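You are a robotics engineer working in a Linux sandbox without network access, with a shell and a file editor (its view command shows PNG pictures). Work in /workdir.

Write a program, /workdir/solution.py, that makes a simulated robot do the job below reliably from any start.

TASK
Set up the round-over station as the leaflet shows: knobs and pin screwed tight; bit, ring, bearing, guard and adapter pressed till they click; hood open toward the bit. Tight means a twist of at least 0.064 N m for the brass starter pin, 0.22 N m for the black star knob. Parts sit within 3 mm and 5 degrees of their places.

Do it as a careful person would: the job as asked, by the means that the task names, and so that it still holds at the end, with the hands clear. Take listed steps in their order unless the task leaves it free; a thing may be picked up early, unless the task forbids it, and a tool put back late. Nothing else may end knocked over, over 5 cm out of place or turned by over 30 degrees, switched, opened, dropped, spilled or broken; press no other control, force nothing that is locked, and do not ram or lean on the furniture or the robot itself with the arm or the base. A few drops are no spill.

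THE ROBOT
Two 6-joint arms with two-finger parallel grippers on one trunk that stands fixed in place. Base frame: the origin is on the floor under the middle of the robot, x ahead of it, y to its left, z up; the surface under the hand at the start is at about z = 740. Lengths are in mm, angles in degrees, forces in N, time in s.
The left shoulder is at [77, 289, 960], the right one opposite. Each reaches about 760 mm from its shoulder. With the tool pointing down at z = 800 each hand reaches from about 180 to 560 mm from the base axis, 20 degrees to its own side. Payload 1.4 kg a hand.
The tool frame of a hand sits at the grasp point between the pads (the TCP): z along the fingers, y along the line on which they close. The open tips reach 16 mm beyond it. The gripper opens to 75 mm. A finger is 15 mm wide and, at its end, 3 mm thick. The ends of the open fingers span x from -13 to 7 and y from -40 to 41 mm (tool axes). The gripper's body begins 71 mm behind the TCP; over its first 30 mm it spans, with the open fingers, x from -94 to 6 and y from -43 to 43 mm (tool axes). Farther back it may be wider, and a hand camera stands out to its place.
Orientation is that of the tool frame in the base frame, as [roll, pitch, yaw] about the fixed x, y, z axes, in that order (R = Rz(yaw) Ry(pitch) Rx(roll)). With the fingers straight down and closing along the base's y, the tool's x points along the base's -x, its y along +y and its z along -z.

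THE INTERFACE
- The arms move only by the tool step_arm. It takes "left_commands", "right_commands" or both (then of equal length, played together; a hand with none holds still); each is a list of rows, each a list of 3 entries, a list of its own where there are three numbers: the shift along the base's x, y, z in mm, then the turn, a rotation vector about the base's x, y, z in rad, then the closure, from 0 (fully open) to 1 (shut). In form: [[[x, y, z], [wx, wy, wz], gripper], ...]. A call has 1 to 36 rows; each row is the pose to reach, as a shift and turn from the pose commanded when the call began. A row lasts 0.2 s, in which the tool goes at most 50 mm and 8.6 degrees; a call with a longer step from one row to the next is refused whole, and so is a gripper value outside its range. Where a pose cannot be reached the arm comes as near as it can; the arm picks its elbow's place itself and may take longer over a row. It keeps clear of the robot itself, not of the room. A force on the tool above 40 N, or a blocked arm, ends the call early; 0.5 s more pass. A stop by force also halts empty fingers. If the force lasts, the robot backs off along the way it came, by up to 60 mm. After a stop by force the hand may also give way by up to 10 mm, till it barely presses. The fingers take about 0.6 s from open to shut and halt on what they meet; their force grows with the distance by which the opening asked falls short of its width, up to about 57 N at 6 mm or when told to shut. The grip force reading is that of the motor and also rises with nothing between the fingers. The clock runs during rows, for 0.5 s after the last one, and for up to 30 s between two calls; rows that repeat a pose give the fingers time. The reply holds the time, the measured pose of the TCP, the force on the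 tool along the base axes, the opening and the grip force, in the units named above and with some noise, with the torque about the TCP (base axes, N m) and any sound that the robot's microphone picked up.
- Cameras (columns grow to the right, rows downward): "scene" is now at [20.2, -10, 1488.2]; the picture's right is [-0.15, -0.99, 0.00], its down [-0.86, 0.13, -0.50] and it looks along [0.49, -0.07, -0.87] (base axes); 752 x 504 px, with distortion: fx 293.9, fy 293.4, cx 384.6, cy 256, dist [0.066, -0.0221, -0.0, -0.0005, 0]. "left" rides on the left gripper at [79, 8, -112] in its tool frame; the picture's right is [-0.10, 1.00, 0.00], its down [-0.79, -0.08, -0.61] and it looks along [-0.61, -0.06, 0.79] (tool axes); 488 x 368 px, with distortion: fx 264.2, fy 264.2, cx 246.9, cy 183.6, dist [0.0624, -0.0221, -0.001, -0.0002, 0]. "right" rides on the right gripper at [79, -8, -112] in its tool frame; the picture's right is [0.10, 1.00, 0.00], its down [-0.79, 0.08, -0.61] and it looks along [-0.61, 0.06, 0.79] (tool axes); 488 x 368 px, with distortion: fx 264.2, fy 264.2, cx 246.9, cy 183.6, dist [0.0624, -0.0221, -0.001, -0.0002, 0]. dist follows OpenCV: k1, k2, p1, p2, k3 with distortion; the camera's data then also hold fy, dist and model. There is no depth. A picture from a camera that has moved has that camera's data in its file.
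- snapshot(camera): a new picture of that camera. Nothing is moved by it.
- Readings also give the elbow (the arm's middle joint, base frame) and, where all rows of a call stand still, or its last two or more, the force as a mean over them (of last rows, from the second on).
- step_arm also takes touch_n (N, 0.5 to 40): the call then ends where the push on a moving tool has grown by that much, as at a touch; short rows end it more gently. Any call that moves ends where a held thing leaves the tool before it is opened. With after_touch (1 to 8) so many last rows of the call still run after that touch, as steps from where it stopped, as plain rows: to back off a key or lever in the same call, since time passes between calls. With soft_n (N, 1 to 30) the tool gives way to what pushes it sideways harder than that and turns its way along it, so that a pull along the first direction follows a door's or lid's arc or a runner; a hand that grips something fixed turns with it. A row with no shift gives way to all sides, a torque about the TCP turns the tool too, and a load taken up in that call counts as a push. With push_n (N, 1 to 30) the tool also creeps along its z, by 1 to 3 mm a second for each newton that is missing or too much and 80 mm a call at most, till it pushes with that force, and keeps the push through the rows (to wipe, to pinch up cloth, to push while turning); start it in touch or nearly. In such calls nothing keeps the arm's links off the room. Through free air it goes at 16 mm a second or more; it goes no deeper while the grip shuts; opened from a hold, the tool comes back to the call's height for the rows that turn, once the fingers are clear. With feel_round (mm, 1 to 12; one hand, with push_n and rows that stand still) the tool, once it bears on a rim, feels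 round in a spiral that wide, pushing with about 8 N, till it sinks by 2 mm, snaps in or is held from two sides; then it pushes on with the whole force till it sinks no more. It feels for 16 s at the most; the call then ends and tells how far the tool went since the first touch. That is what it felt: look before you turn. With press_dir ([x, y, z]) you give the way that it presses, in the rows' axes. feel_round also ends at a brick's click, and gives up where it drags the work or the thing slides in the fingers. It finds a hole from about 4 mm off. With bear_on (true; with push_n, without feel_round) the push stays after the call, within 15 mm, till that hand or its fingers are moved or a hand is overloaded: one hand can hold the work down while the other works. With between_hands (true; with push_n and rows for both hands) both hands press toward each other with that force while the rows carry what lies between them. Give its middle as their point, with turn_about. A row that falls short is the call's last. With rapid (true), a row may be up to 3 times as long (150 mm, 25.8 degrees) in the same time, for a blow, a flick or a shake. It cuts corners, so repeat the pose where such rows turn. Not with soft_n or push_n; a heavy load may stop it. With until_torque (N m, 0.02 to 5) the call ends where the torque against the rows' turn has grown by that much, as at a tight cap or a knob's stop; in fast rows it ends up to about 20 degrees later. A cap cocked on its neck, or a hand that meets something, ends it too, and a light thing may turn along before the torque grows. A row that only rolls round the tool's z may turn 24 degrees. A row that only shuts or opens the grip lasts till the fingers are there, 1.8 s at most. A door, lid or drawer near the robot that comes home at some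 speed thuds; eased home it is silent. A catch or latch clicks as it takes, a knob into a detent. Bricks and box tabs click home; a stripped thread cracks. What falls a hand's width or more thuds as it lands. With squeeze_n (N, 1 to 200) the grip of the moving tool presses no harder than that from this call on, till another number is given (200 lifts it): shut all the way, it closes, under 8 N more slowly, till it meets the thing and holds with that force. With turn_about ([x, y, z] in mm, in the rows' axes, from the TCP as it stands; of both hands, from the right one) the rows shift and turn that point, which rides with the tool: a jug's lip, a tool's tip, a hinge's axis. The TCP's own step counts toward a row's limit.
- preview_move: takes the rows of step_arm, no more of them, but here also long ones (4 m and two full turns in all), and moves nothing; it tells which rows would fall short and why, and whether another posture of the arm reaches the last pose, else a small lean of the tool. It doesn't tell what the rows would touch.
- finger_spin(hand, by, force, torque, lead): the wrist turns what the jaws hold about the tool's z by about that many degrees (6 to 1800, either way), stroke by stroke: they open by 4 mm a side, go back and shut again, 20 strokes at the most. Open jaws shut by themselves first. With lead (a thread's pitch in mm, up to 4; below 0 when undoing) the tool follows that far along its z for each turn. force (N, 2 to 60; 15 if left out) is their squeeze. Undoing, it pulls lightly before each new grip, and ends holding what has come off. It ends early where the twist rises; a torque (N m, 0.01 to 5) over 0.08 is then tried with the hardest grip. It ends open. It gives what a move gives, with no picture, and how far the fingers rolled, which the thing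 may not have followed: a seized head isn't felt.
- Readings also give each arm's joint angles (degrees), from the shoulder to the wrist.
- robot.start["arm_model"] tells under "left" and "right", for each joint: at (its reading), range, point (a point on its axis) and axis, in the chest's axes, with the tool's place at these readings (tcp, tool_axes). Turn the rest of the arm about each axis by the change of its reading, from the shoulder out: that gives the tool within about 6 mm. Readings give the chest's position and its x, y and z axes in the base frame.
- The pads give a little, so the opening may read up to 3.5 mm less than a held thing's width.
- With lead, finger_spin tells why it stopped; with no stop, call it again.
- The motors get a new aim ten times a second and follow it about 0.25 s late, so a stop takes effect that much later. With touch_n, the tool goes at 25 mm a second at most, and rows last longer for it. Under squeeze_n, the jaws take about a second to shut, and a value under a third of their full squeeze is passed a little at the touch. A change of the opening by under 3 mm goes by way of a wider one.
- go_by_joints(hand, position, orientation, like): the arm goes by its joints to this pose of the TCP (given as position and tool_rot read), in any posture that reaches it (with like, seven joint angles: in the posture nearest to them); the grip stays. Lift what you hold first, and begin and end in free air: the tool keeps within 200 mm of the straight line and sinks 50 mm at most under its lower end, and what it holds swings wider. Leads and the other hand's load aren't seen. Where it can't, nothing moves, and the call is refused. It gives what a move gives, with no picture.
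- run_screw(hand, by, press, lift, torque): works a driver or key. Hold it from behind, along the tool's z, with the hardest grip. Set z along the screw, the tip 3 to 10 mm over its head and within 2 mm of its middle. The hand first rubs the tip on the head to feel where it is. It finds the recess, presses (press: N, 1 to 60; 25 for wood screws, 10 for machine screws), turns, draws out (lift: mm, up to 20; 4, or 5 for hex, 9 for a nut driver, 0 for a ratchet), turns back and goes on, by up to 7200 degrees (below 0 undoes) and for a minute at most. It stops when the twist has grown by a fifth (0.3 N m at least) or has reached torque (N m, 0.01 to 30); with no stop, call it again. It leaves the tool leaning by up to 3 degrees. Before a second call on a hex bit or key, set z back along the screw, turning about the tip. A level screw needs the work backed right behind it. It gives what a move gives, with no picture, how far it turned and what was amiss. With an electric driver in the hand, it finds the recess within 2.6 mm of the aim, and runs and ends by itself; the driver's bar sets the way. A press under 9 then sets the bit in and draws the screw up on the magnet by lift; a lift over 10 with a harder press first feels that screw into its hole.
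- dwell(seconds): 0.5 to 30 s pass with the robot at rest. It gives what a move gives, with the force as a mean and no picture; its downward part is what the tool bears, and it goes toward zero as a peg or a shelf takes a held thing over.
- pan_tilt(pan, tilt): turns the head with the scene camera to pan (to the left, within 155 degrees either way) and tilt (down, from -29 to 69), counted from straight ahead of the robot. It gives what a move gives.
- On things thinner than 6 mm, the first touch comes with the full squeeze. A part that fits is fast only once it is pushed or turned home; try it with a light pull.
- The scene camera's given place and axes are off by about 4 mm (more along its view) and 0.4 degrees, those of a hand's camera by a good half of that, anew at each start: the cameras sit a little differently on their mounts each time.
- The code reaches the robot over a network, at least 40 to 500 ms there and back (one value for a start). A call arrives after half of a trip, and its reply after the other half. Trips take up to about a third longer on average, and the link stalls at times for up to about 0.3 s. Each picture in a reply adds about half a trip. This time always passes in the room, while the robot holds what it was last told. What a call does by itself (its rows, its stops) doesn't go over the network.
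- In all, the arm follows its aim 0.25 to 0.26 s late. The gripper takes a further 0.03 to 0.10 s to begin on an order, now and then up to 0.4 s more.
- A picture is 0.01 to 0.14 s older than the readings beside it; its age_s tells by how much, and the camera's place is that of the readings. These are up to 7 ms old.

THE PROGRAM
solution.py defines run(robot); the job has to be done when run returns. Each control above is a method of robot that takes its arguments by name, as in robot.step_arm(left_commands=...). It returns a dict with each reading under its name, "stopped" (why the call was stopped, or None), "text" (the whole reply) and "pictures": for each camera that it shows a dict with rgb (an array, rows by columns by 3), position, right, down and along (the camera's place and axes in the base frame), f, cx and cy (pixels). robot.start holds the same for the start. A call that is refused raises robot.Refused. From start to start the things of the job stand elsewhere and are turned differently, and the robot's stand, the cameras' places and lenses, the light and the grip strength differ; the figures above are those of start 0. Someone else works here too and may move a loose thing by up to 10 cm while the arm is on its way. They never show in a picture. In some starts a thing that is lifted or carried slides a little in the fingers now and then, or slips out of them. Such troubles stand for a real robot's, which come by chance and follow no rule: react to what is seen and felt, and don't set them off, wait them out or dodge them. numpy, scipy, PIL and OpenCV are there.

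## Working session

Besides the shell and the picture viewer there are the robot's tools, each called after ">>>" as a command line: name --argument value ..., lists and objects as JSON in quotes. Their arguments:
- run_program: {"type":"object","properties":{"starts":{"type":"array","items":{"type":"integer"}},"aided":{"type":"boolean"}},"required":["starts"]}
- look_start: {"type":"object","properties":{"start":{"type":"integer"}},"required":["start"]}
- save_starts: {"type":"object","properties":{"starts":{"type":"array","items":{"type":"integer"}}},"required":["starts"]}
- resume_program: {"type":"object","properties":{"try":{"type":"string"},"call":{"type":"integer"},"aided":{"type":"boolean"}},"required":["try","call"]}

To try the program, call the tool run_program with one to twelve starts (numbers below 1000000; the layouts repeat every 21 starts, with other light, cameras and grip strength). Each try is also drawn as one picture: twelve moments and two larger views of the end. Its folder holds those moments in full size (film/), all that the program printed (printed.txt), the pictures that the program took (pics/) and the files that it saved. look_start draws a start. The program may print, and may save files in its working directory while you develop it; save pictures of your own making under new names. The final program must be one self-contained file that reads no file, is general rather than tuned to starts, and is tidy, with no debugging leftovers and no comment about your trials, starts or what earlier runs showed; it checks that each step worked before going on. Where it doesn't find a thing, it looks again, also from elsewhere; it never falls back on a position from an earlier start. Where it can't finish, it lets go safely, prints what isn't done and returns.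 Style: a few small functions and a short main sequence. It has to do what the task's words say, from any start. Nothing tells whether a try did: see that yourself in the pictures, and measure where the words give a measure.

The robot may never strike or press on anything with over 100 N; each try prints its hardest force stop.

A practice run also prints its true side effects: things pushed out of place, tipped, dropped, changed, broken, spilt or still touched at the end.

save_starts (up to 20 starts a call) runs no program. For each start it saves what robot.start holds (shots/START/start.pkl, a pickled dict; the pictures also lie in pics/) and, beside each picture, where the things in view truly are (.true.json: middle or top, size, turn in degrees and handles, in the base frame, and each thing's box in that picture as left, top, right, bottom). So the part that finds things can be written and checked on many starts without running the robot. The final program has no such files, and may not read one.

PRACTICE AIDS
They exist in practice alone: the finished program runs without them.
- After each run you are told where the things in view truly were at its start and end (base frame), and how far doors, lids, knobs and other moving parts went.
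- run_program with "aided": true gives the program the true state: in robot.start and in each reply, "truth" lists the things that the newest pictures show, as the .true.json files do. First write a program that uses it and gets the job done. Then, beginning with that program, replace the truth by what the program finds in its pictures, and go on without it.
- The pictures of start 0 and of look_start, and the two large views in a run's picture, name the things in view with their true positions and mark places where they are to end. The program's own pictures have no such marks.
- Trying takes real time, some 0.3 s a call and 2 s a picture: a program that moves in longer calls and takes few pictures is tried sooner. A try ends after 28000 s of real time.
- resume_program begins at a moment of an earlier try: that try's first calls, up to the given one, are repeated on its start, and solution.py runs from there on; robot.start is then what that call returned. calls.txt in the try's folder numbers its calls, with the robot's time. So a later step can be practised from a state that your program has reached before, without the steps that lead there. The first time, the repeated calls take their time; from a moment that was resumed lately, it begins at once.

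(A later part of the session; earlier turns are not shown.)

```bash
cd /workdir/src; cat s2_kin.py s3_world.py
```

```text
# ---------------------------------------------------------------- the arms' joints

JOINT_ZERO = np.array([0, 0, 90, 90, 90, 0]) * DEG
JOINT_RANGE = np.array([(-140, 165), (-80, 112), (33, 170), (-83, 83), (6, 174), (-119, 119)]) * DEG
DOWN = np.diag([-1.0, 1, -1, 1])


def side_of(hand):
    return 1 if hand == "left" else -1


def other_than(hand):
    return HANDS[hand == "left"]


def chain(hand, q):
    """The tool's pose, and each joint's place and axis, at these joint angles."""
    s = side_of(hand)
    places = np.array([(60, 0, 919), (80, 0, 960), (80, 0, 1224), (325, 0, 1284), (325, 0, 1210), (325, 0, 1175.)])
    places[:, 1] = 300 * s
    axes = np.array([(0, 0, -s), (0, 1, 0), (0, 1, 0), (0, 1, 0), (s, 0, 0), (0, 0, s)], float)
    turns = Rotation.from_rotvec(axes * (q - JOINT_ZERO)[:, None]).as_matrix()
    T, links = np.eye(4), []
    for place, turn in zip(places, turns):
        T[:3, 3] += T[:3, :3] @ (place - turn @ place)
        T[:3, :3] = T[:3, :3] @ turn
        link = T.copy()
        link[:3, 3] = carry(T, place)
        links.append(link)
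    T[:3, 3] = carry(T, np.array([281, 300 * s, 1043.7]))
    links = np.array(links)
    return T @ DOWN, links, np.einsum("nij,nj->ni", links[:, :3, :3], axes)


def joint_jacobian(T, links, axes):
    return np.vstack([np.cross(axes, T[:3, 3] - links[:, :3, 3]).T, axes.T])


def joints_for(hand, T):
    """The joint angles of tool poses with the elbow up; out of reach, they leave their range."""
    s, R = side_of(hand), (T @ DOWN)[..., :3, :3]
    x, y, z = (T[..., :3, 3] + R @ (44, 0, 166.3) - (60, 300 * s, 960)).T
    swing = np.arctan2(y, x)
    wrist = Rotation.from_rotvec(swing[..., None] * (0, 0, -1)) * Rotation.from_matrix(R)
    slope, lean, roll = wrist.as_euler("YXZ").T
    u, v = np.hypot(x, y) + 74 * np.sin(slope) - 20, z + 74 * np.cos(slope)
    upper, fore, kink = 264, np.hypot(245, 60), np.arctan2(245, 60)
    bend = np.arccos(np.clip((u * u + v * v - upper ** 2 - fore ** 2) / (2 * upper * fore), -1, 1))
    shoulder = np.arctan2(u, v) - np.arctan2(fore * np.sin(bend), upper + fore * np.cos(bend))
    q = np.array([-s * swing, shoulder, bend - kink, slope - shoulder - bend + kink, s * lean, s * roll])
    return JOINT_ZERO + q.T


def joint_room(q):
    return np.minimum(q - JOINT_RANGE[:, 0], JOINT_RANGE[:, 1] - q).min(-1)


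def error_basis(hand, q):
    """How a misplaced link, or a joint that sags under the arm's weight, moves the tool."""
    T, links, axes = chain(hand, q)
    columns = [adjoint(at(*-T[:3, 3]) @ link) for link in (at(*links[0, :3, 3]), *links)]
    masses = np.array([0, 1.5, 1.0, .4, .4, .9])
    centres = (links[:, :3, 3] + np.vstack([links[1:, :3, 3], T[:3, 3]])) / 2
    loads = [axes[j] @ np.cross(masses[j:] @ (centres[j:] - links[j, :3, 3]), (0, 0, -.01)) for j in range(1, 5)]
    return np.hstack(columns + [joint_jacobian(T, links, axes)[:, 1:5] * loads])


ARM_DOUBT = np.r_[np.tile([1.5] * 3 + [.6 * DEG] * 3, 7), np.array([.1, .1, .4, .4]) * DEG]


# ---------------------------------------------------------------- what is known of the room

def doubt(across, up, tilt, yaw):
    """Standard deviations of a pose, from mm and degrees."""
    return np.array([across, across, up, tilt * DEG, tilt * DEG, yaw * DEG])


SLACK = doubt(.6, .6, .15, .15)
STANDING, LYING, SEATED = doubt(10, .3, .1, 7), doubt(8, 1, 4, 8), doubt(.25, .25, .3, .6)
NUDGED, SLID, LEANING = doubt(4, 1, 1, 4), doubt(3, 3, 6, 3), doubt(4, 3, 12, 8)
SEEN = .45


class World:
    """Kalman filter. A frame rests on its parent: the base (None), a thing or a hand."""

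    def __init__(self):
        self.x, self.P = np.zeros(0), np.zeros((0, 0))
        self.slots, self.rest, self.parent, self.spin = {}, {}, {}, {}
        self.read, self.basis, self.opening = {}, {}, {}
        self.things = []
        for hand in HANDS:
            self.forget(hand + " arm", ARM_DOUBT)
            self.forget(hand + " slack", SLACK)
        self.put("table", None, at(z=TABLE), np.zeros(6))
        self.put("stand", None, at(), np.zeros(6))

    def saved(self):
        return {key: value.copy() for key, value in vars(self).items()}

    def restore(self, state):
        self.__dict__ = {key: value.copy() for key, value in state.items()}

    def forget(self, key, sigma):
        if key not in self.slots:
            self.slots[key] = len(self.x) + np.arange(len(sigma))
            self.x, self.P = np.pad(self.x, (0, len(sigma))), np.pad(self.P, (0, len(sigma)))
        i = self.slots[key]
        self.x[i] = self.P[i] = self.P[:, i] = 0
        self.loosen(key, sigma)

    def loosen(self, key, sigma):
        """Add doubt; that about a thing counts along the base axes."""
        i = self.slots[key]
        axes = np.kron(np.eye(2), self.pose(key)[:3, :3]) if key in self.things else np.eye(len(i))
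        self.P[np.ix_(i, i)] += axes.T * np.square(sigma) @ axes

    def put(self, name, parent, rest, sigma):
        self.parent[name], self.rest[name] = parent, rest
        if kind_of(name) in SHAPES and name not in self.things:
            self.things.append(name)
        self.forget(name, sigma)

    def attach(self, name, parent, sigma):
        """Leave a thing where it is, and let it follow another frame from now on."""
        self.put(name, parent, inv(self.pose(parent)) @ self.pose(name), sigma)

    def respin(self, name, angle, sigma):
        """Turn a round part's model within its frame."""
        self.spin[name] = self.spin.get(name, 0) + angle
        self.loosen(name, sigma)

    def may_tip(self, name, sigma):
        """Add the doubt that a held part has turned between the pads."""
        i, pads = self.slots[name], self.pose(self.parent[name]) @ at(z=9)
        twist = adjoint(inv(self.pose(name)) @ pads)[:, 4] * sigma
        self.P[np.ix_(i, i)] += np.outer(twist, twist)

    def note_arm(self, hand, read, q):
        if hand in self.read:
            kept = np.exp(-distance(self.read[hand], read, 200) / 150)
            i = self.slots[hand + " slack"]
            self.x[i] *= kept
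            self.P[i] *= kept
            self.P[:, i] *= kept
            self.loosen(hand + " slack", SLACK * np.sqrt(1 - kept ** 2))
        self.read[hand], self.basis[hand] = read, error_basis(hand, q)

    def arm_error(self, hand, basis):
        return basis @ self.x[self.slots[hand + " arm"]] + self.x[self.slots[hand + " slack"]]

    def pose(self, name):
        if name is None:
            return np.eye(4)
        if name in HANDS:
            return moved(self.read[name], self.arm_error(name, self.basis[name]))
        return self.pose(self.parent[name]) @ self.rest[name] @ pose(*np.split(self.x[self.slots[name]], 2))

    def jacobian(self, name):
        """The twist of a frame about the base's origin for each entry of the state."""
        if name is None:
            return np.zeros((6, len(self.x)))
        if name in HANDS:
            J, about = self.jacobian(None), adjoint(at(*self.pose(name)[:3, 3]))
            J[:, self.slots[name + " arm"]], J[:, self.slots[name + " slack"]] = about @ self.basis[name], about
            return J
        J = self.jacobian(self.parent[name])
        J[:, self.slots[name]] = adjoint(self.pose(name))
        return J

    def family(self, name):
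        """A thing and all that rests on it."""
        return [name] + [n for child in self.things if self.parent[child] == name for n in self.family(child)]

    def root(self, name):
        return self.root(self.parent[name]) if self.parent[name] in self.things else name

    def pieces(self, name):
        """The solids of a thing or of a hand's fingers, with their poses."""
        T = self.pose(name)
        if name in HANDS:
            return [(T @ at(y=side * self.opening[name] / 2), FINGERS[side]) for side in (-1, 1)]
        return [(T @ at(yaw=self.spin.get(name, 0)), SHAPES[kind_of(name)])]

    def scene(self, without=()):
        palms = [(self.pose(hand), SHAPES["palm"]) for hand in HANDS if hand not in without]
        return palms + [p for name in (*self.things, *HANDS) if name not in without for p in self.pieces(name)]


def cast(pieces, eye, rays):
    """Distance, colour and upward part of the normal where each ray first meets a solid."""
    depth, colour, up = np.full(len(rays), np.inf), np.full((len(rays), 3), np.nan), np.zeros(len(rays))
    for T, solids in pieces:
        start, ways = carry(inv(T), eye), rays @ T[:3, :3]
        for solid in solids:
            centre = solid.middle - start
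            k = np.flatnonzero(centre @ centre - (ways @ centre) ** 2 < solid.radius ** 2)
            if not len(k):
                continue
            normals = solid.planes[:, :3]
            closing = ways[k] @ normals.T + 1e-9
            reach = -(normals @ start + solid.planes[:, 3]) / closing
            entries = np.where(closing < 0, reach, -np.inf)
            enter, leave = entries.max(1), np.where(closing > 0, reach, np.inf).min(1)
            rising = (normals @ T[2, :3])[entries.argmax(1)]
            for x, y, r in solid.bores:
                flat = ways[k, :2]
                off = start[:2] + flat * enter[:, None] - (x, y)
                a, b, c = (flat * flat).sum(1) + 1e-12, (off * flat).sum(1), (off * off).sum(1) - r * r
                enter = np.where(c < 0, enter + (np.sqrt(np.maximum(b * b - a * c, 0)) - b) / a, enter)
                rising = np.where(c < 0, 0, rising)
            hit = (0 < enter) & (enter < np.minimum(leave, depth[k]))
            depth[k[hit]], colour[k[hit]], up[k[hit]] = enter[hit], solid.colour, rising[hit]
    return depth, colour, up


def clearance(pieces, points):
    """How far each point stays from the solids at least, up to 40 mm."""
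    gaps = np.full(len(points), 40.0)
    for T, solids in pieces:
        corners, local = np.vstack([solid.corners for solid in solids]), carry(inv(T), points)
        near = np.flatnonzero(((local > corners.min(0) - 40) & (local < corners.max(0) + 40)).all(1))
        for solid in solids if len(near) else ():
            k = near[((local[near] - solid.middle) ** 2).sum(1) < (solid.radius + 40) ** 2]
            outside = (local[k] @ solid.planes[:, :3].T + solid.planes[:, 3]).max(1)
            for x, y, r in solid.bores:
                outside = np.maximum(outside, r - norm(local[k, :2] - (x, y), axis=1))
            gaps[k] = np.minimum(gaps[k], outside)
    return gaps


def gaps_at(pieces, poses, points, margins=0):
    """The clearance of a body with these points, at each of some poses."""
    placed = points @ poses[:, :3, :3].transpose(0, 2, 1) + poses[:, None, :3, 3]
    return (clearance(pieces, placed.reshape(-1, 3)).reshape(len(poses), len(points)) - margins).min(1)


# ---------------------------------------------------------------- pictures

def camera_pose(picture):
    axes = np.array([picture["right"], picture["down"], picture["along"]]).T
    return pose(picture["position"], Rotation.from_matrix(axes).as_rotvec())


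class Picture:
    def __init__(self, data, camera):
        self.frame, self.rgb, self.fields = camera + " camera", data["rgb"].astype(np.float32), {}
        self.size = np.array(self.rgb.shape[1::-1])
        self.f, self.c = np.array([data["f"], data["fy"]]), np.array([data["cx"], data["cy"]])
        self.dist = np.array(data["dist"], float)
        smooth = cv2.GaussianBlur(self.rgb, (0, 0), .7)
        gx, gy = cv2.Sobel(smooth, -1, 1, 0, scale=.25), cv2.Sobel(smooth, -1, 0, 1, scale=.25)
        scale = 1 / (np.sqrt((gx * gx + gy * gy).sum(2, keepdims=True)) + 20)
        gx, gy = gx * scale, gy * scale
        self.gradients = np.dstack([gx, gy, (gx * gx - gy * gy).sum(2), 2 * (gx * gy).sum(2)])

    def pixels(self, points):
        """Where points in the camera's frame show."""
        z = np.maximum(points[..., 2], 1e-3)
        x, y = np.clip(points[..., 0] / z, -1.7, 1.7), np.clip(points[..., 1] / z, -1.2, 1.2)
        k1, k2, p1, p2, k3 = self.dist
        r = x * x + y * y
        gain = 1 + r * (k1 + r * (k2 + r * k3)) + 2 * (p1 * y + p2 * x)
        return np.stack([x * gain + p2 * r, y * gain + p1 * r], -1) * self.f + self.c

    def rays(self, pixels):
        K = np.array([[self.f[0], 0, self.c[0]], [0, self.f[1], self.c[1]], [0, 0, 1]])
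        flat = cv2.undistortPoints(pixels.reshape(-1, 1, 2), K, self.dist).reshape(-1, 2)
        return unit(np.c_[flat, np.ones(len(flat))])

    def inside(self, pixels):
        return ((pixels > 3) & (pixels < self.size - 4)).all(-1)

    def response(self, pixels, edges, blur):
        """How well the picture's gradients suit the edges, for each set of pixel places."""
        if blur not in self.fields:
            field = cv2.GaussianBlur(self.gradients, (0, 0), blur) * np.sqrt(1 + blur ** 2 / 2, dtype=np.float32)
            field[[0, -1]] = field[:, [0, -1]] = 0
            self.fields[blur] = field.reshape(-1, 8)
        u, v = np.clip(pixels + .5, 0, self.size - 1).astype(np.int32).T
        n, step = edges.normals, edges.steps
        plain = np.where(step.any(1), .3, 1)
        wanted = np.c_[step * n[:, :1], step * n[:, 1:], plain * (n[:, 0] ** 2 - n[:, 1] ** 2), plain * 2 * n.prod(1)]
        found = self.fields[blur].take((v * self.size[0] + u).T, axis=0)
        return found.reshape(len(found), -1) @ wanted.astype(np.float32).ravel()

    def profiles(self, edges, reach):
        """The contrast across each edge, in steps of half a pixel."""
        offsets = np.arange(-reach - 1, reach + 1.1, .5)
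        along = edges.normals[:, ::-1] * (1, -1)
        across = edges.pixels[:, None] + offsets[:, None] * edges.normals[:, None]
        rgb = sum(cv2.remap(self.rgb, (across + k * along[:, None]).astype(np.float32), None, cv2.INTER_CUBIC,
                            borderMode=cv2.BORDER_REPLICATE) for k in (-.8, 0, .8)) / 3
        change = (rgb[:, 4:] + rgb[:, 3:-1] - rgb[:, :-4] - rgb[:, 1:-3]) / 3
        size, agreed = norm(change, axis=2), np.einsum("nsc,nc->ns", change, edges.steps)
        agreed = np.maximum(agreed, 0) * np.clip(1.4 * agreed / (size + 1e-6), 0, 1)
        return np.where(edges.steps.any(1)[:, None], agreed, size), offsets[2:-2]


def nearest_peaks(profiles, offsets, expected, width):
    """For each edge, the offset and weight of the clearest contrast near the expected offset."""
    middle = profiles[:, 1:-1]
    peak = (middle >= profiles[:, :-2]) & (middle > profiles[:, 2:]) & (middle > 4)
    worth = peak * middle / (middle + 15) * np.exp(-.5 * ((offsets[1:-1] - expected[:, None]) / width) ** 2)
    i, j = np.arange(len(worth)), worth.argmax(1)
    a, b, c = profiles[i, j], profiles[i, j + 1], profiles[i, j + 2]
    found = worth[i, j] > 0
    return found * (offsets[j + 1] + .25 * (a - c) / np.minimum(a - 2 * b + c, -1e-6)), found * b / (b + 15)


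class Edges:
    """The edge samples of some things that a picture should show."""

    def __init__(self, world, picture, names, blockers, most=2000):
        camera = world.pose(picture.frame)
        eye, into = camera[:3, 3], inv(camera)
        parts = [(i, into @ T, solid.edges_from(carry(inv(T), eye)))
                 for i, name in enumerate(names) for T, solids in world.pieces(name) for solid in solids]
        self.owners = np.concatenate([np.full(len(e), i) for i, _, e in parts])
        self.points = np.vstack([carry(T, e[:, :3]) for _, T, e in parts])
        ways = np.vstack([e[:, 3:] @ T[:3, :3].T for _, T, e in parts])
        self.pixels = picture.pixels(self.points)
        along = picture.pixels(self.points + .5 * ways) - self.pixels
        self.normals, self.steps = unit(along)[:, ::-1] * (1, -1), np.zeros_like(ways)
        depth = self.points[:, 2]
        self.keep((depth > 30) & picture.inside(self.pixels) & (norm(along, axis=1) * depth > .1 * picture.f[0]))
        self.thin(3 * most)
        if len(self.points):
            self.drop_hidden(picture, camera, blockers)
        self.thin(most)

    def keep(self, which):
        self.__dict__ = {key: value[which] for key, value in vars(self).items()}

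    def thin(self, most):
        self.keep(np.random.default_rng(0).permutation(len(self.points))[:most])

    def drop_hidden(self, picture, camera, blockers):
        """Also notes the change of colour across an edge, where the model can tell it."""
        beside = [picture.rays(self.pixels + k * self.normals) for k in (1.3, -1.3)]
        rays = np.vstack([unit(self.points), *beside]) @ camera[:3, :3].T
        depth, colour, up = (a.reshape(3, len(self.points), -1) for a in cast(blockers, camera[:3, 3], rays))
        lit = colour * (.8 + .2 * up)
        step = np.nan_to_num(lit[1] - lit[2]) * (colour[1] != colour[2]).any(1, keepdims=True)
        self.steps = unit(step) * (norm(step, axis=1, keepdims=True) > 35)
        self.keep((depth[..., 0] + [[1], [12], [12]] > norm(self.points, axis=1)).all(0))

    def flow(self, picture):
        """Pixel motion for a twist of the samples in the camera's frame."""
        x, y, z = self.points.T
        shift = np.moveaxis(np.array([[z, 0 * z, -x], [0 * z, z, -y]]) / z ** 2, 2, 0) * picture.f[:, None]
        return np.concatenate([shift, np.cross(self.points[:, None], shift)], axis=2)


# ---------------------------------------------------------------- fitting the models

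def relative(world, picture, names):
    """The twists of things in the camera's frame for each entry of the state."""
    into, own = adjoint(inv(world.pose(picture.frame))), world.jacobian(picture.frame)
    return np.vstack([into @ (world.jacobian(name) - own) for name in names])


def align(picture, edges, spread):
    """Random search for the twist, within its covariance, that lays the edges on the picture."""
    rng, flow = np.random.default_rng(0), edges.flow(picture)
    metric, firmness = np.einsum("nij,nik->jk", flow, flow) / len(flow), inv(spread)
    width = np.sqrt(np.trace(metric @ spread))
    if width < 1.2:
        return np.zeros(6)

    def draw(covariance, n):
        return rng.normal(size=(n, 6)) @ np.linalg.cholesky((covariance + covariance.T) / 2).T

    twists = draw(2 * spread, int(np.clip(300 * width, 800, 4000)))
    for blur in [b for b in (6, 4, 3, 2, 1.5) if b < width / 2] + [1.5, 1, 1]:
        places = edges.pixels + (twists @ flow.reshape(-1, 6).T).reshape(len(twists), -1, 2)
        worth = picture.response(places, edges, blur) - .3 * ((twists @ firmness) * twists).sum(1)
        best = twists[np.argsort(-worth)[:24]]
        steps = draw(inv(firmness + metric / blur ** 2), 600) * rng.uniform(.1, 1, (600, 1))
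        twists = np.vstack([best, np.tile(best, (25, 1)) + steps])
    return best[0]


def fit(world, picture, names, least=SEEN):
    """Fit things that move as one. Returns the share of their edges that show as the model says (nan: out of view).

    The filter takes the result in only if the share is at least `least`; else it is 0.
    """
    start = world.x.copy()
    edges = Edges(world, picture, names, world.scene(), 300)
    if len(edges.points) < 12:
        return np.nan
    G = relative(world, picture, names[:1])
    far = max(1, norm(edges.points.mean(0)) / 180)
    scatter = adjoint(at(*edges.points.mean(0))) * doubt(.06, .12 * far, .06, .06) * far ** 1.5
    spread = G @ world.P @ G.T + scatter @ scatter.T
    world.x += world.P @ G.T @ np.linalg.solve(spread, align(picture, edges, spread))
    for widths in ((2.5, 2, 1.5, 1), (1, .8, .7)):
        edges, G = Edges(world, picture, names, world.scene()), relative(world, picture, names)
        if len(edges.points) < 12:
            world.x = start
            return np.nan
        n = len(edges.points)
        A = np.zeros((n, len(names), 6))
        A[np.arange(n), edges.owners] = np.einsum("ni,nij->nj", edges.normals, edges.flow(picture))
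        A = A.reshape(n, -1)
        spread = G @ world.P @ G.T + np.kron(np.eye(len(names)), scatter @ scatter.T)
        profiles, offsets = picture.profiles(edges, 2 + int(2 * widths[0]))
        behind, twist = G @ (start - world.x), np.zeros(len(G))
        for width in widths:
            found, weight = nearest_peaks(profiles, offsets, A @ twist, width)
            weight *= np.where(edges.steps.any(1), 1, .6) / (1 + ((found - A @ twist) / (.7 * width)) ** 2) ** 2
            information = A.T @ (A * weight[:, None])
            gain = inv(np.eye(len(G)) + information @ spread)
            pull = gain @ A.T @ (weight * (found - A @ behind))
            twist = behind + spread @ pull
        world.x = start + world.P @ G.T @ pull
    met = (weight > 0) & (abs(found - A @ twist) < 1)
    if met.mean() < least:
        world.x = start
        return 0.0
    world.P -= world.P @ G.T @ gain @ information @ G @ world.P
    world.P = (world.P + world.P.T) / 2
    return met.mean()


def best_fit(world, picture, names, enough, changes):
    """Fit; where the match is weak, try again after each of some changes to the world, and keep the best."""
    before, share = world.saved(), fit(world, picture, names)
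    to_beat, after = share + .1, world.saved()
    for change in changes if share < enough else ():
        world.restore(before)
        change()
        other = fit(world, picture, names)
        if other > to_beat:
            share, to_beat, after = other, other, world.saved()
    world.restore(after)
    return share


def second_thoughts(world, name):
    """Ways in which a thing may have moved: nudged, spun, or slid and tipped in the fingers."""
    T, hand, spins = world.pose(name), world.parent[name], degrees(0, {"bit": 160, "knob": 60}.get(kind_of(name), 0), 18)
    changes = [partial(world.respin, name, spin, SLID if hand in HANDS else NUDGED) for spin in spins]
    if hand in HANDS:
        pads = world.pose(hand) @ at(z=8)
        slips = [at(z=-slide) for slide in (7, 14, 21)]
        slips += [pads @ pose(turn=(0, tip, 0)) @ inv(pads) for tip in degrees(-36, 36, 18) if tip]
        changes += [partial(world.put, name, hand, inv(world.pose(hand)) @ slip @ T, SLID) for slip in slips]
    return changes + [partial(world.loosen, name, LEANING)] * (hand not in HANDS)


# ---------------------------------------------------------------- searching a picture

def shade(rgb):
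    """Hue and brightness, in units of their usual spread."""
    total = rgb.sum(-1, keepdims=True) + 30
    return np.concatenate([(rgb + 10) / total / .045, np.log(total) / .3], -1).astype(np.float32)


def alike(shades, colours):
    return (1 + np.square(shades - shade(colours)).sum(-1) / 6) ** -3


def rendered(world, picture, pieces, pixels):
    """The points, in the camera's frame, and the colours that the model shows at some pixels."""
    camera, rays = world.pose(picture.frame), picture.rays(pixels)
    depth, colour, _ = cast(pieces, camera[:3, 3], rays @ camera[:3, :3].T)
    return rays * depth[:, None], colour


def compare(world, picture):
    """Note the picture's shades without its colour cast, and how far the known things on the table account for each."""
    u, v = np.meshgrid(*[np.arange(.5, size, 2) for size in picture.size])
    colours = rendered(world, picture, world.scene(), np.c_[u.ravel(), v.ravel()])[1].reshape(*u.shape, 3)
    colours, rgb = colours.repeat(2, 0).repeat(2, 1), cv2.blur(picture.rgb, (2, 2))
    picture.shades = shade(rgb / np.nanmedian((rgb / colours).reshape(-1, 3), axis=0))
    picture.known = np.nan_to_num(alike(picture.shades, colours)) * (colours != SLATE).any(2)


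def likeness(picture, points, colours):
    """How much better these colours suit each set of points than those of the known things do; metal may have any."""
    u, v = np.moveaxis(np.clip(picture.pixels(points) + .5, 0, picture.size - 1).astype(np.int32), -1, 0)
    gain = np.nan_to_num(alike(picture.shades[v, u], colours), nan=.4) - .8 * picture.known[v, u]
    return np.maximum(gain.mean(-1), 0)


def looks_of(world, picture, name, others, most):
    """A thing's visible edges, and points on its visible faces with their colours."""
    own = [piece for member in world.family(name) for piece in world.pieces(member)]
    edges = Edges(world, picture, world.family(name), own + others, most)
    if len(edges.points) < 20:
        return edges, [], []
    pixels = np.array(list(product(*np.linspace(edges.pixels.min(0), edges.pixels.max(0), int(most ** .5)).T)))
    (points, colours), behind = (rendered(world, picture, pieces, pixels) for pieces in (own, others))
    shown = points[:, 2] < behind[0][:, 2]
    return edges, points[shown], colours[shown]


def evidence(world, picture, name):
    """How many of a thing's edges show sharply in the picture, their share, and how far its colours match."""
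    edges, points, colours = looks_of(world, picture, name, world.scene(world.family(name)), 900)
    if not len(points):
        return 0, 0, 0
    edges.steps *= 0
    profiles, offsets = picture.profiles(edges, 4)
    sharp = profiles[:, abs(offsets) <= 1].max(1) - np.median(profiles, 1) > 3.5
    return sharp.sum(), sharp.mean(), likeness(picture, points, colours)


def surface(world, name, places):
    """The points that a thing would land on from above at these places."""
    sky = np.array([400, 0, 1e6])
    rays = unit(np.c_[places, np.full(len(places), TABLE)] - sky)
    depth = cast(world.scene([*world.family(name), *HANDS]), sky, rays)[0]
    return sky + rays * np.minimum(depth, sky[2] - TABLE + 1)[:, None]


def candidates(world, picture, name, area, poses):
    """The likeliest places of a thing that rests in one of these poses. The area also gives their greatest height."""
    camera, found, kept = world.pose(picture.frame), [], []
    xs, ys = np.arange(*area[:2], 6), np.arange(*area[2:4], 6)
    spots = surface(world, name, list(product(xs, ys)))
    spots[:, 2] = grey_closing(spots[:, 2].reshape(len(xs), -1), 4).ravel()
    spots = spots[picture.inside(picture.pixels(carry(inv(camera), spots))) & (spots[:, 2] < area[4])]
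    if not len(spots):
        return []
    middle = spots[norm(spots - spots.mean(0), axis=1).argmin()]
    blur = np.clip(round(6 * picture.f[0] / norm(middle - camera[:3, 3])), 2, 6)
    shifts = ((spots - middle) @ camera[:3, :3])[:, None].astype(np.float32)
    for stance in poses:
        world.put(name, None, at(*middle) @ stance, STANDING)
        edges, points, colours = looks_of(world, picture, name, world.pieces("table"), 90)
        if len(points):
            worth = np.concatenate([picture.response(picture.pixels(edges.points + part), edges, blur)
                                    * likeness(picture, points + part, colours) ** 2
                                    for part in np.array_split(shifts, 1 + len(shifts) // 500)]) / len(edges.points)
            found += [(worth[i], at(*spots[i]) @ stance) for i in np.argsort(-worth)[:20]]
    for _, T in sorted(found, key=lambda pair: -pair[0]):
        if len(kept) < 10 and all(distance(T, other, 60) > 20 for other in kept):
            kept.append(T)
    return kept


Trial = namedtuple("Trial", "worth share fair pose world")


def try_pose(world, picture, name, T, sigma):
    """Fit a thing from a guess, and weigh what speaks for it there. It has to rest on something."""
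    before = world.saved()
    world.put(name, None, T, sigma)
    fit(world, picture, world.family(name), 0)
    count, share, colour = evidence(world, picture, name)
    gap = abs(clearance(world.scene(world.family(name)), carry(world.pose(name), thing_points(name))).min())
    worth = count * share ** 3 * colour / (1 + (gap / 6) ** 2) * (.85 if sigma is LEANING else 1)
    trial = Trial(worth, share, share > .68 and colour > .12 and gap < 6, world.pose(name), world.saved())
    world.restore(before)
    return trial


def tumbled(world, picture, name, T, rng):
    """A part's pose turned at random, and moved along the line of sight until it rests on something."""
    turn, centre = rng.normal(size=3) * (18, 18, 50 if kind_of(name) in ROUND else 18) * DEG, at(*centre_of(name))
    T = T @ centre @ at(yaw=turn[2]) @ pose(turn=(*turn[:2], 0)) @ inv(centre)
    ray = unit((T @ centre)[:3, 3] - world.pose(picture.frame)[:3, 3])
    poses = np.array([at(*ray * depth) @ T for depth in range(-20, 21, 2)])
    return poses[(gaps_at(world.scene(world.family(name)), poses, thing_points(name)) < .7).argmax()]


def search(world, picture, name, area, poses, guesses=(), tumbles=0):
    """Look for a thing all over an area, and at some guessed poses. Returns whether it was found.

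    Unless one fits very well, the best ones are also tried tumbled: a part may lean on another.
    """
    before, rng = world.saved(), np.random.default_rng(0)
    world.put(name, None, at(z=NOWHERE), STANDING)
    world.spin[name] = 0
    compare(world, picture)
    trials = [try_pose(world, picture, name, T, STANDING if tilt_of(T) < DEG else LYING)
              for T in (*guesses, *candidates(world, picture, name, area, poses))]
    for i in range(tumbles):
        trials.sort(key=lambda trial: -trial.worth)
        if trials[0].share < .95:
            T = tumbled(world, picture, name, trials[i % 3 * (2 * i < tumbles)].pose, rng)
            trials.append(try_pose(world, picture, name, T, LEANING))
    fair = [trial for trial in trials if trial.fair]
    world.restore(max(fair, key=lambda trial: trial.worth).world if fair else before)
    return bool(fair)
```

```bash
cd /workdir/src; cat s4_motion.py s5_plan.py
```

```text
# ---------------------------------------------------------------- looking and moving

def tool(x, y, z, yaw=0.0, pitch=0.0):
    """A tool pose; with pitch, the wrist leans back toward the hand's camera."""
    return at(x, y, z, yaw) @ pose(turn=(0, -pitch, 0)) @ DOWN


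def raised(T, height):
    return at(z=height) @ T


def between(A, B, share):
    return moved(A, step_between(A, B) * share)


@lru_cache
def hand_points(opening):
    """Points on the outside of the gripper, its camera and the wrist, in the tool frame."""
    points = []
    for side in (-1, 1):
        for solid in FINGERS[side]:
            for share in np.linspace(0, 1, 4, endpoint=False):
                front, back, inner, rear = solid.corners[:4] * (1 - share) + solid.corners[4:] * share
                points += [p + (0, side * opening / 2, 0) for p in (back, inner, *np.linspace(front, rear, 4))]
    half = max(45, opening / 2 + 28)
    points += product(np.linspace(-94, 10, 5), np.linspace(-half, half, 5), (-71, -101))
    points += product((55, 80, 105), (-30, 0, 30), (-88, -112, -140))
    points += [(x - 44, y, z) for x, y in disc(36)[::10] for z in (-130, -170, -210)]
    return np.array(points)


@lru_cache
def thing_points(name):
    """Points all over a part, some millimetres apart."""
    faces = [face for solid in SHAPES[kind_of(name)] for face in solid.corners[ConvexHull(solid.corners).simplices]]
    points = np.vstack([corners_of(name)] + [line(face[i - 1], face[i])[:, :3] for face in faces for i in range(3)])
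    points = points[np.argsort(-norm(points - centre_of(name), axis=1))]
    return points[np.unique((points / 7).round(), axis=0, return_index=True)[1]]


def eased(path, pace):
    """Rows along a path that start and end gently."""
    lengths = [max(norm(step[:3]), norm(step[3:]) / DEG * 4.5) for step in map(step_between, path, path[1:])]
    along = np.r_[0, np.cumsum(lengths)] + np.arange(len(path)) * 1e-6
    time = np.linspace(0, 1, int(1.4 * along[-1] / pace) + 3)[1:]
    marks = np.interp(along[-1] * (time - .6 * np.sin(2 * np.pi * time) / (2 * np.pi)), along, range(len(path)))
    return [between(path[int(m)], path[min(int(m) + 1, len(path) - 1)], m % 1) for m in marks]


def strides(A, B, most):
    """Poses from A on to B, at most so many mm apart."""
    step = step_between(A, B)
    n = int(max(norm(step[:3]) / most, norm(step[3:]) / DEG / min(.4 * most, 8))) + 1
    return [moved(A, step * (i + 1) / n) for i in range(n)]


def within_reach(hand, T):
    """That pose, or the nearest one that the arm reaches: lower, or along the line from the arm's foot."""
    if joint_room(joints_for(hand, T)) > 2 * DEG:
        return T
    inward = unit(np.array([60, 300 * side_of(hand), T[2, 3]]) - T[:3, 3])
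    shifts = np.array(list(product(range(-60, 160, 5), (0, 10, 25, 50, 100))))
    poses = np.tile(T, (len(shifts), 1, 1))
    poses[:, :3, 3] += shifts @ [inward, (0, 0, -1)]
    return poses[(np.minimum(joint_room(joints_for(hand, poses)), 2 * DEG) - abs(shifts) @ (1e-5, 3e-5)).argmax()]


def strain(hand, poses, obstacles, opening, lifts=(0, 45)):
    """How awkward tool poses are, with the lifts over them: infinite if out of reach or in collision."""
    q, points = np.array([joints_for(hand, raised(poses, lift)) for lift in lifts]), hand_points(opening)
    room, gap = joint_room(q).min(0) / DEG, np.full(len(poses), -1.0)
    fine = (room > 0) & (abs(q[..., 5]).max(0) < 113 * DEG)
    gap[fine] = gaps_at(obstacles, poses[fine], points, np.clip(norm(points, axis=1) / 7 - 5, 0, 14))
    cost = 6 / (np.maximum(gap, -.5) + 1.5) + 12 / (abs(room) + 2) + .3 * abs(q[0, :, 4] - np.pi / 2)
    return np.where(gap > -.5, cost, np.inf)


class Cell:
    """The robot, with what it knows of the room."""

    def __init__(self, robot):
        self.robot, self.world, self.sounds = robot, World(), ""
        self.take(robot.start)
        self.aim, self.closure = dict(self.world.read), dict.fromkeys(HANDS, 0.0)
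        for hand in HANDS:
            mount = inv(self.world.read[hand]) @ camera_pose(robot.start["pictures"][hand])
            self.world.put(hand + " camera", hand, mount, doubt(1.3, 2.6, .2, .2))

    def take(self, reply):
        self.reply, self.sounds = reply, self.sounds + (reply.get("heard") or "")
        for hand in HANDS:
            turn = Rotation.from_euler("xyz", reply[hand + "_tool_rot"], degrees=True).as_rotvec()
            joints = np.delete(reply[hand + "_joint angles"], 2) * DEG
            self.world.note_arm(hand, pose(reply[hand + "_position"], turn), joints)
            self.world.opening[hand] = reply[hand + "_opening"]

    def held(self, hand):
        return [name for name in self.world.things if self.world.parent[name] == hand]

    def force(self, hand):
        return np.array(self.reply.get(hand + "_mean force", self.reply[hand + "_wrist_force"]))

    def latched(self):
        """A catch snaps as it takes, and pops as it comes undone."""
        return self.sounds.rfind("snap") > self.sounds.rfind("pop")

    def snapshot(self, camera):
        data = self.robot.snapshot(camera=camera)["pictures"][camera]
        if camera == "scene":
            self.world.put("scene camera", None, camera_pose(data), doubt(3, 6, .4, .4))
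        self.picture = Picture(data, camera)
        return self.picture

    def look(self, hand, name=None, base="plate"):
        """Fit the plate, a base and a part to a new picture; returns how well each shows."""
        picture, world, shares = self.snapshot(hand), self.world, {}
        if not self.held(hand) and world.opening[hand] > 30:
            fit(world, picture, [hand])
        apart = world.family(name) if name else []
        for fixed in ("plate", "holder"):
            if fixed in ("plate", world.root(base), name and world.root(name)):
                changes = [partial(world.loosen, hand + " slack", k * SLACK) for k in (3, 6)]
                names = [other for other in world.family(fixed) if other not in apart]
                shares[fixed] = best_fit(world, picture, names, .62, changes)
        if name:
            shares[name] = best_fit(world, picture, apart, .72 if self.held(hand) else .62, second_thoughts(world, name))
        return shares

    def send(self, hand, poses, hold=1, **options):
        """Run the hand through these commanded poses. Returns why it stopped early, if it did."""
        poses = [T for pair in zip([self.aim[hand], *poses], poses) for T in strides(*pair, 45)] + [poses[-1]] * hold
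        for first in range(0, len(poses), 36):
            part = poses[first:first + 36]
            steps = [step_between(self.aim[hand], T) for T in part]
            rows = [[step[:3].tolist(), step[3:].tolist(), self.closure[hand]] for step in steps]
            self.take(self.robot.step_arm(**{hand + "_commands": rows}, **options))
            stop = self.reply["stopped"] or ("out of reach" if "out of reach" in self.reply["text"] else None)
            self.aim[hand] = self.world.read[hand] if stop or "push_n" in options else part[-1]
            for name in self.held(hand):
                if self.world.opening[hand] < 4 or "left the tool" in (stop or ""):
                    self.world.attach(name, None, NUDGED)
                    raise Lost(f"the {name} slipped out of the fingers")
            if stop and (self.reply["stopped"] or distance(self.aim[hand], poses[-1]) > 12):
                return stop
        return None

    def shift(self, hand, step, pace=6, hold=1, **options):
        """Move by a step from the commanded pose, at so many mm a row."""
        step = np.pad(np.array(step, float), (0, 6 - len(step)))
        return self.send(hand, strides(self.aim[hand], moved(self.aim[hand], step), pace), hold, **options)

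    def jaws(self, hand, opening, sink=0):
        self.closure[hand] = float(np.clip(1 - opening / 75, 0, 1))
        return self.send(hand, [raised(self.aim[hand], -sink)], 2)

    def reading_for(self, hand, T):
        """What the hand's pose reads when it truly is at T."""
        q = joints_for(hand, within_reach(hand, T))
        return moved(T, -self.world.arm_error(hand, error_basis(hand, q)))

    def route(self, hand, goal, height):
        """Commanded poses: up to that height, across by the joints, and down to the goal."""
        ends = [self.aim[hand], self.reading_for(hand, goal)]
        tops = [within_reach(hand, raised(T, max(0, height - T[2, 3]))) for T in ends]
        a, b = (joints_for(hand, T) for T in tops)
        across = []
        for share in np.linspace(0, 1, int(abs(b - a).max() / (2 * DEG)) + 2):
            T = chain(hand, a + (b - a) * share)[0]
            across.append(within_reach(hand, raised(T, max(0, between(*tops, share)[2, 3] - T[2, 3]))))
        return [ends[0], *strides(ends[0], tops[0], 15)], across, [tops[1], *strides(tops[1], ends[1], 15)]

    def travel(self, hand, goal, pace=26):
        """Go to a pose through free air, as low as the things on the way allow."""
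        world, held = self.world, self.held(hand)
        if distance(self.aim[hand], world.read[hand]) > 6:
            self.aim[hand] = world.read[hand]
        points = np.vstack([hand_points(round(max(world.opening[hand], 75 * (1 - self.closure[hand]))))[::2]]
                           + [carry(inv(world.pose(hand)) @ world.pose(name), thing_points(name)) for name in held])
        obstacles, error, routes = world.scene([hand, *held]), world.pose(hand) @ inv(world.read[hand]), []
        for height in np.arange(min(goal[2, 3], self.aim[hand][2, 3]), 1030, 14):
            legs = self.route(hand, goal, height)
            path = np.concatenate(legs)
            gaps = gaps_at(obstacles, error @ path, points)
            ends = [np.maximum(0, norm(path[:, :2, 3] - T[:2, 3], axis=1) - 10) / 3 for T in (path[0], path[-1])]
            routes.append(((gaps - np.minimum(16, np.minimum(gaps[0] + ends[0], gaps[-1] + ends[1]) - 3)).min(), legs))
            if routes[-1][0] > 0:
                break
        stop = self.send(hand, [T for leg in max(routes, key=lambda route: route[0])[1] for T in eased(leg, pace)], 4)
        if stop:
            raise Trouble(f"the {hand} hand stopped on its way: {stop}")

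    def park(self, hand):
        aside = tool(250, 440 * side_of(hand), 1000)
        if norm(self.miss(hand, aside)[:3]) > 30:
            self.travel(hand, aside)

    def miss(self, name, goal):
        return step_between(self.world.pose(name), goal)

    def nudge(self, hand, name, step, pace=4, **options):
        """Move the hand so that its tool, or the part in it, makes a step."""
        now, grip = self.world.pose(name), self.world.pose(hand)
        return self.shift(hand, step_between(grip, moved(now, step) @ inv(now) @ grip), pace, 2, **options)
# ---------------------------------------------------------------- the leaflet's steps, and how to grip for them

# A part rests on a base. It meets its guide `entry` higher, coming from `aside` along x,
# and ends `short` of its rest until it is screwed or pressed home.
Place = namedtuple("Place", "base rest entry aside short", defaults=(0, 0, 0))
SEATS = {
    "bit": Place("plate", at(0, 0, -33.8), 22.4, short=3),
    "ring": Place("plate", at(0, 0, -6.4), 6.4, short=4),
    "bearing": Place("bit", at(0, 0, 40.3), 9.1, short=3),
    "pin": Place("plate", at(-50, -65), 9, short=6),
    "fence": Place("plate", at(68), 15.5),
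    "left knob": Place("plate", at(68, 100, 5.7), 9.8, short=6),
    "right knob": Place("plate", at(68, -100, 5.7), 9.8, short=6),
    "hood": Place("fence", at(-11.9), 5.7, aside=14),
    "adapter": Place("hood", at(0, 0, 35), 19, short=3),
    "right featherboard": Place("fence", at(-49.4, -92, 49.9), 9, aside=-4),
    "left featherboard": Place("fence", at(-49.4, 92, 49.9), 9, aside=-4),
    "guard": Place("fence", at(-49.4, 0, 49.9), 9, short=3),
}
PRESSED = ("bit", "bearing", "adapter", "guard")  # in the grip; the ring is pressed with the fingertips
THREADS = {"pin": (.16, 1.0), "knob": (.4, 1.5)}  # the twist to reach (N m), and degrees a row for the last stroke


class Grip:
    """Where the fingers take a part, in its frame: their width, how low their tips go, how far they overlap it."""

    def __init__(self, width, low, pad, yaws=(0,), x=0, ys=(0,)):
        self.width, self.low, self.pad, self.yaws, self.x, self.ys = width, low, pad, yaws, x, ys
        self.wide, self.loose = round(min(75, width + 16)), round(width + 8)

    def tool_on_part(self, yaw, pitch, y, pad):
        T = tool(self.x, y, self.low, yaw, pitch) @ at(-.5 + .36 * pad, 0, -16 + .93 * pad)
        lowest = carry(T, np.array([(6.5, 0, 16), (-5, 0, 16), (-13, 0, 8)]))[:, 2].min()
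        return raised(T, max(self.low - lowest, .9 * pad))


ALL_ROUND, ALONG, ACROSS = degrees(-180, 168, 12), degrees(0, 180, 180), degrees(90, 270, 180)
GRIPS = {
    "bit": [Grip(32.4, 27.5, 4), Grip(11.6, 10, 6)],
    "ring": [Grip(55.4, 2.5, 2)],
    "bearing": [Grip(19, .5, 4)],
    "pin": [Grip(13.6, 13, 8)],
    "knob": [Grip(34, 39, 9)],
    "adapter": [Grip(34.4, 28, 9)],
    "hood": [Grip(31.6, 38, 8, degrees(-180, 165, 15))],
    "fence": [Grip(18, 29, 11, ACROSS, -49.4, (0, -15, 15, -30, 30))],
    "featherboard": [Grip(22.2, 13, 8, ALONG), Grip(16.2, 13, 8, ACROSS)],
    "guard": [Grip(50, 4, 7, ALONG), Grip(17.1, 6, 6, ACROSS)],
}
Move = namedtuple("Move", "name hand grip hold start place end final")


@lru_cache
def holds_of(kind, grip):
    """The tool poses on a part in which the hand keeps off the rest of it, and how insecure each is."""
    options = list(product(grip.yaws, degrees(-130, 130, 5), grip.ys, {grip.pad, min(grip.pad, 4)}))
    holds = np.array([grip.tool_on_part(*option) for option in options])
    costs = np.array([abs(y) / 30 + (grip.pad - pad) for _, _, y, pad in options])
    free = gaps_at([(at(), SHAPES[kind])], holds, hand_points(grip.loose)) > 0
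    return holds[free], costs[free]


def spins_of(kind, T):
    """The turns about its own axis that are worth trying for a part at a pose."""
    if kind not in ROUND:
        return np.zeros(1)
    return ALL_ROUND if abs(T[2, 2]) > .85 else np.arctan2(T[2, 1], T[2, 0]) + ALONG


def rate(world, name, T, shunned, seat):
    """For each hand, grip and hold: the cost of having the part at a pose, and the best turn for it there."""
    kind, obstacles, costs = kind_of(name), world.scene([*world.family(name), *HANDS]), []
    spins = spins_of(kind, T)
    for hand, grip in product(HANDS, GRIPS[kind]):
        holds, insecure = holds_of(kind, grip)
        tools = np.array([T @ at(yaw=spin) for spin in spins]) @ holds[:, None]
        pitch = np.arcsin(np.clip(-tools[..., 2, 0], -1, 1)) / DEG
        cost = insecure[:, None] / 2 + abs(pitch - 8) / 24 + np.maximum(abs(pitch) - 35, 0) / 5
        cost += sum(4 * (norm((tools - other) * (1, 1, 1, .004), axis=(-2, -1)) < .35) for other in shunned)
        fine = (tools[..., 2, 2] < -.45) & (abs(tools[..., 2, 1]) < .45)
        if tilt_of(T) > 80 * DEG:
            fine[fine] = gaps_at([(T, SHAPES[kind])], raised(tools[fine], 20), hand_points(grip.loose)) > 0
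        cost[~fine] = np.inf
        if fine.any():
            cost[fine] += strain(hand, tools[fine], obstacles, grip.loose if seat else grip.wide)
        costs.append(cost)
    costs = np.vstack(costs)
    short_strokes = 25 / np.maximum(np.isfinite(costs).sum(1) - 3, .1) * (seat and kind in THREADS)
    return costs.min(1) + short_strokes, spins[costs.argmin(1)]


def has_room(world, name, place, margin):
    points = carry(world.pose(place.base) @ place.rest, thing_points(name))
    return clearance(world.scene(["table", *world.family(name), *HANDS]), points).min() > margin


def homes(world, name):
    """The free places on the holder and the station that are made for such a part."""
    places = [Place("holder", rest, 14) for other, rest in ON_HOLDER.items() if kind_of(other) == kind_of(name)]
    places += [seat for other, seat in SEATS.items() if kind_of(other) == kind_of(name)]
    twins = [other for other in SEATS if other != name and kind_of(other) == kind_of(name)]
    gap = lambda place, twin: norm(world.pose(twin)[:2, 3] - (world.pose(place.base) @ place.rest)[:2, 3])
    return [place for place in places if all(gap(place, twin) > 30 for twin in twins)]


def table_spots(world, name):
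    """Free spots on the table in front of the robot, the nearest to its middle first."""
    spots = sorted(product((270, 310), range(-300, 301, 25)), key=lambda spot: abs(spot[1]))
    others = world.scene(["table", *world.family(name), *HANDS])
    return [spot for spot in spots if clearance(others, carry(at(*spot, TABLE + 15), circle(0, 0, 30, 0)[:, :3])).min() > 20]


def stopovers(world, name):
    """Places where a part can be set down to be gripped anew."""
    kind, T = kind_of(name), world.pose(name)
    if name == "fence":
        x, y = T[:2, 3]
        places = [Place("table", at(a, b, 0, yaw_of(T) - turn))
                  for a, b, turn in product(np.arange(370, x + 40, 30), (y + 10, y + 40, y + 70), degrees(0, 30, 15))]
        return [place for place in places if has_room(world, name, place, 12)]
    places = [place for place in homes(world, name) if place is not SEATS[name] or kind in THREADS]
    spots = table_spots(world, name)
    for spot, stance in product(spots[:1] + sorted(spots, key=lambda spot: norm(spot - T[:2, 3]))[:1], stances(kind)):
        yaws = degrees(0, 0 if kind in ROUND and abs(stance[2, 2]) > .99 else 330, 30)
        places += [Place("table", at(*spot, 0, yaw) @ stance) for yaw in yaws]
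    return places


def next_move(world, name, shunned):
    """The move into the part's seat or, if no grip serves for that, to the best stopover on the way.

    It keeps away from the shunned tool poses if it can.
    """
    kind, parent, places = kind_of(name), world.parent[name] or "table", [SEATS[name]]
    rated = lambda place, seat: rate(world, name, raised(world.pose(place.base) @ place.rest, place.short), shunned, seat)
    start = Place(parent, inv(world.pose(parent)) @ world.pose(name), 14)
    (takes, take_spins), ratings = rated(start, False), [rated(places[0], True)]
    if (takes + ratings[0][0]).min() > 15:
        places += stopovers(world, name)
        ratings += [rated(place, False) for place in places[1:]]
    sets, set_spins = map(np.array, zip(*ratings))
    onward = np.r_[0, np.full(len(places) - 1, np.inf)]
    risks = [8 + place.entry / 4 + 10 * (tilt_of(place.rest) > DEG) for place in places[1:]]
    for _ in range(2):
        onward[1:] = (sets[1:] + (sets + onward[:, None]).min(0)).min(1) + risks
    total = takes + sets + onward[:, None]
    if np.isinf(total.min()):
        raise Trouble(f"no grip brings the {name} to its place")
    p, h = np.unravel_index(total.argmin(), total.shape)
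    hand, grip, hold = [(hand, grip, T) for hand, grip in product(HANDS, GRIPS[kind]) for T in holds_of(kind, grip)[0]][h]
    end = places[p].rest @ at(yaw=set_spins[p, h] - take_spins[h])
    return Move(name, hand, grip, at(yaw=take_spins[h]) @ hold, start, places[p], end, p == 0)
```

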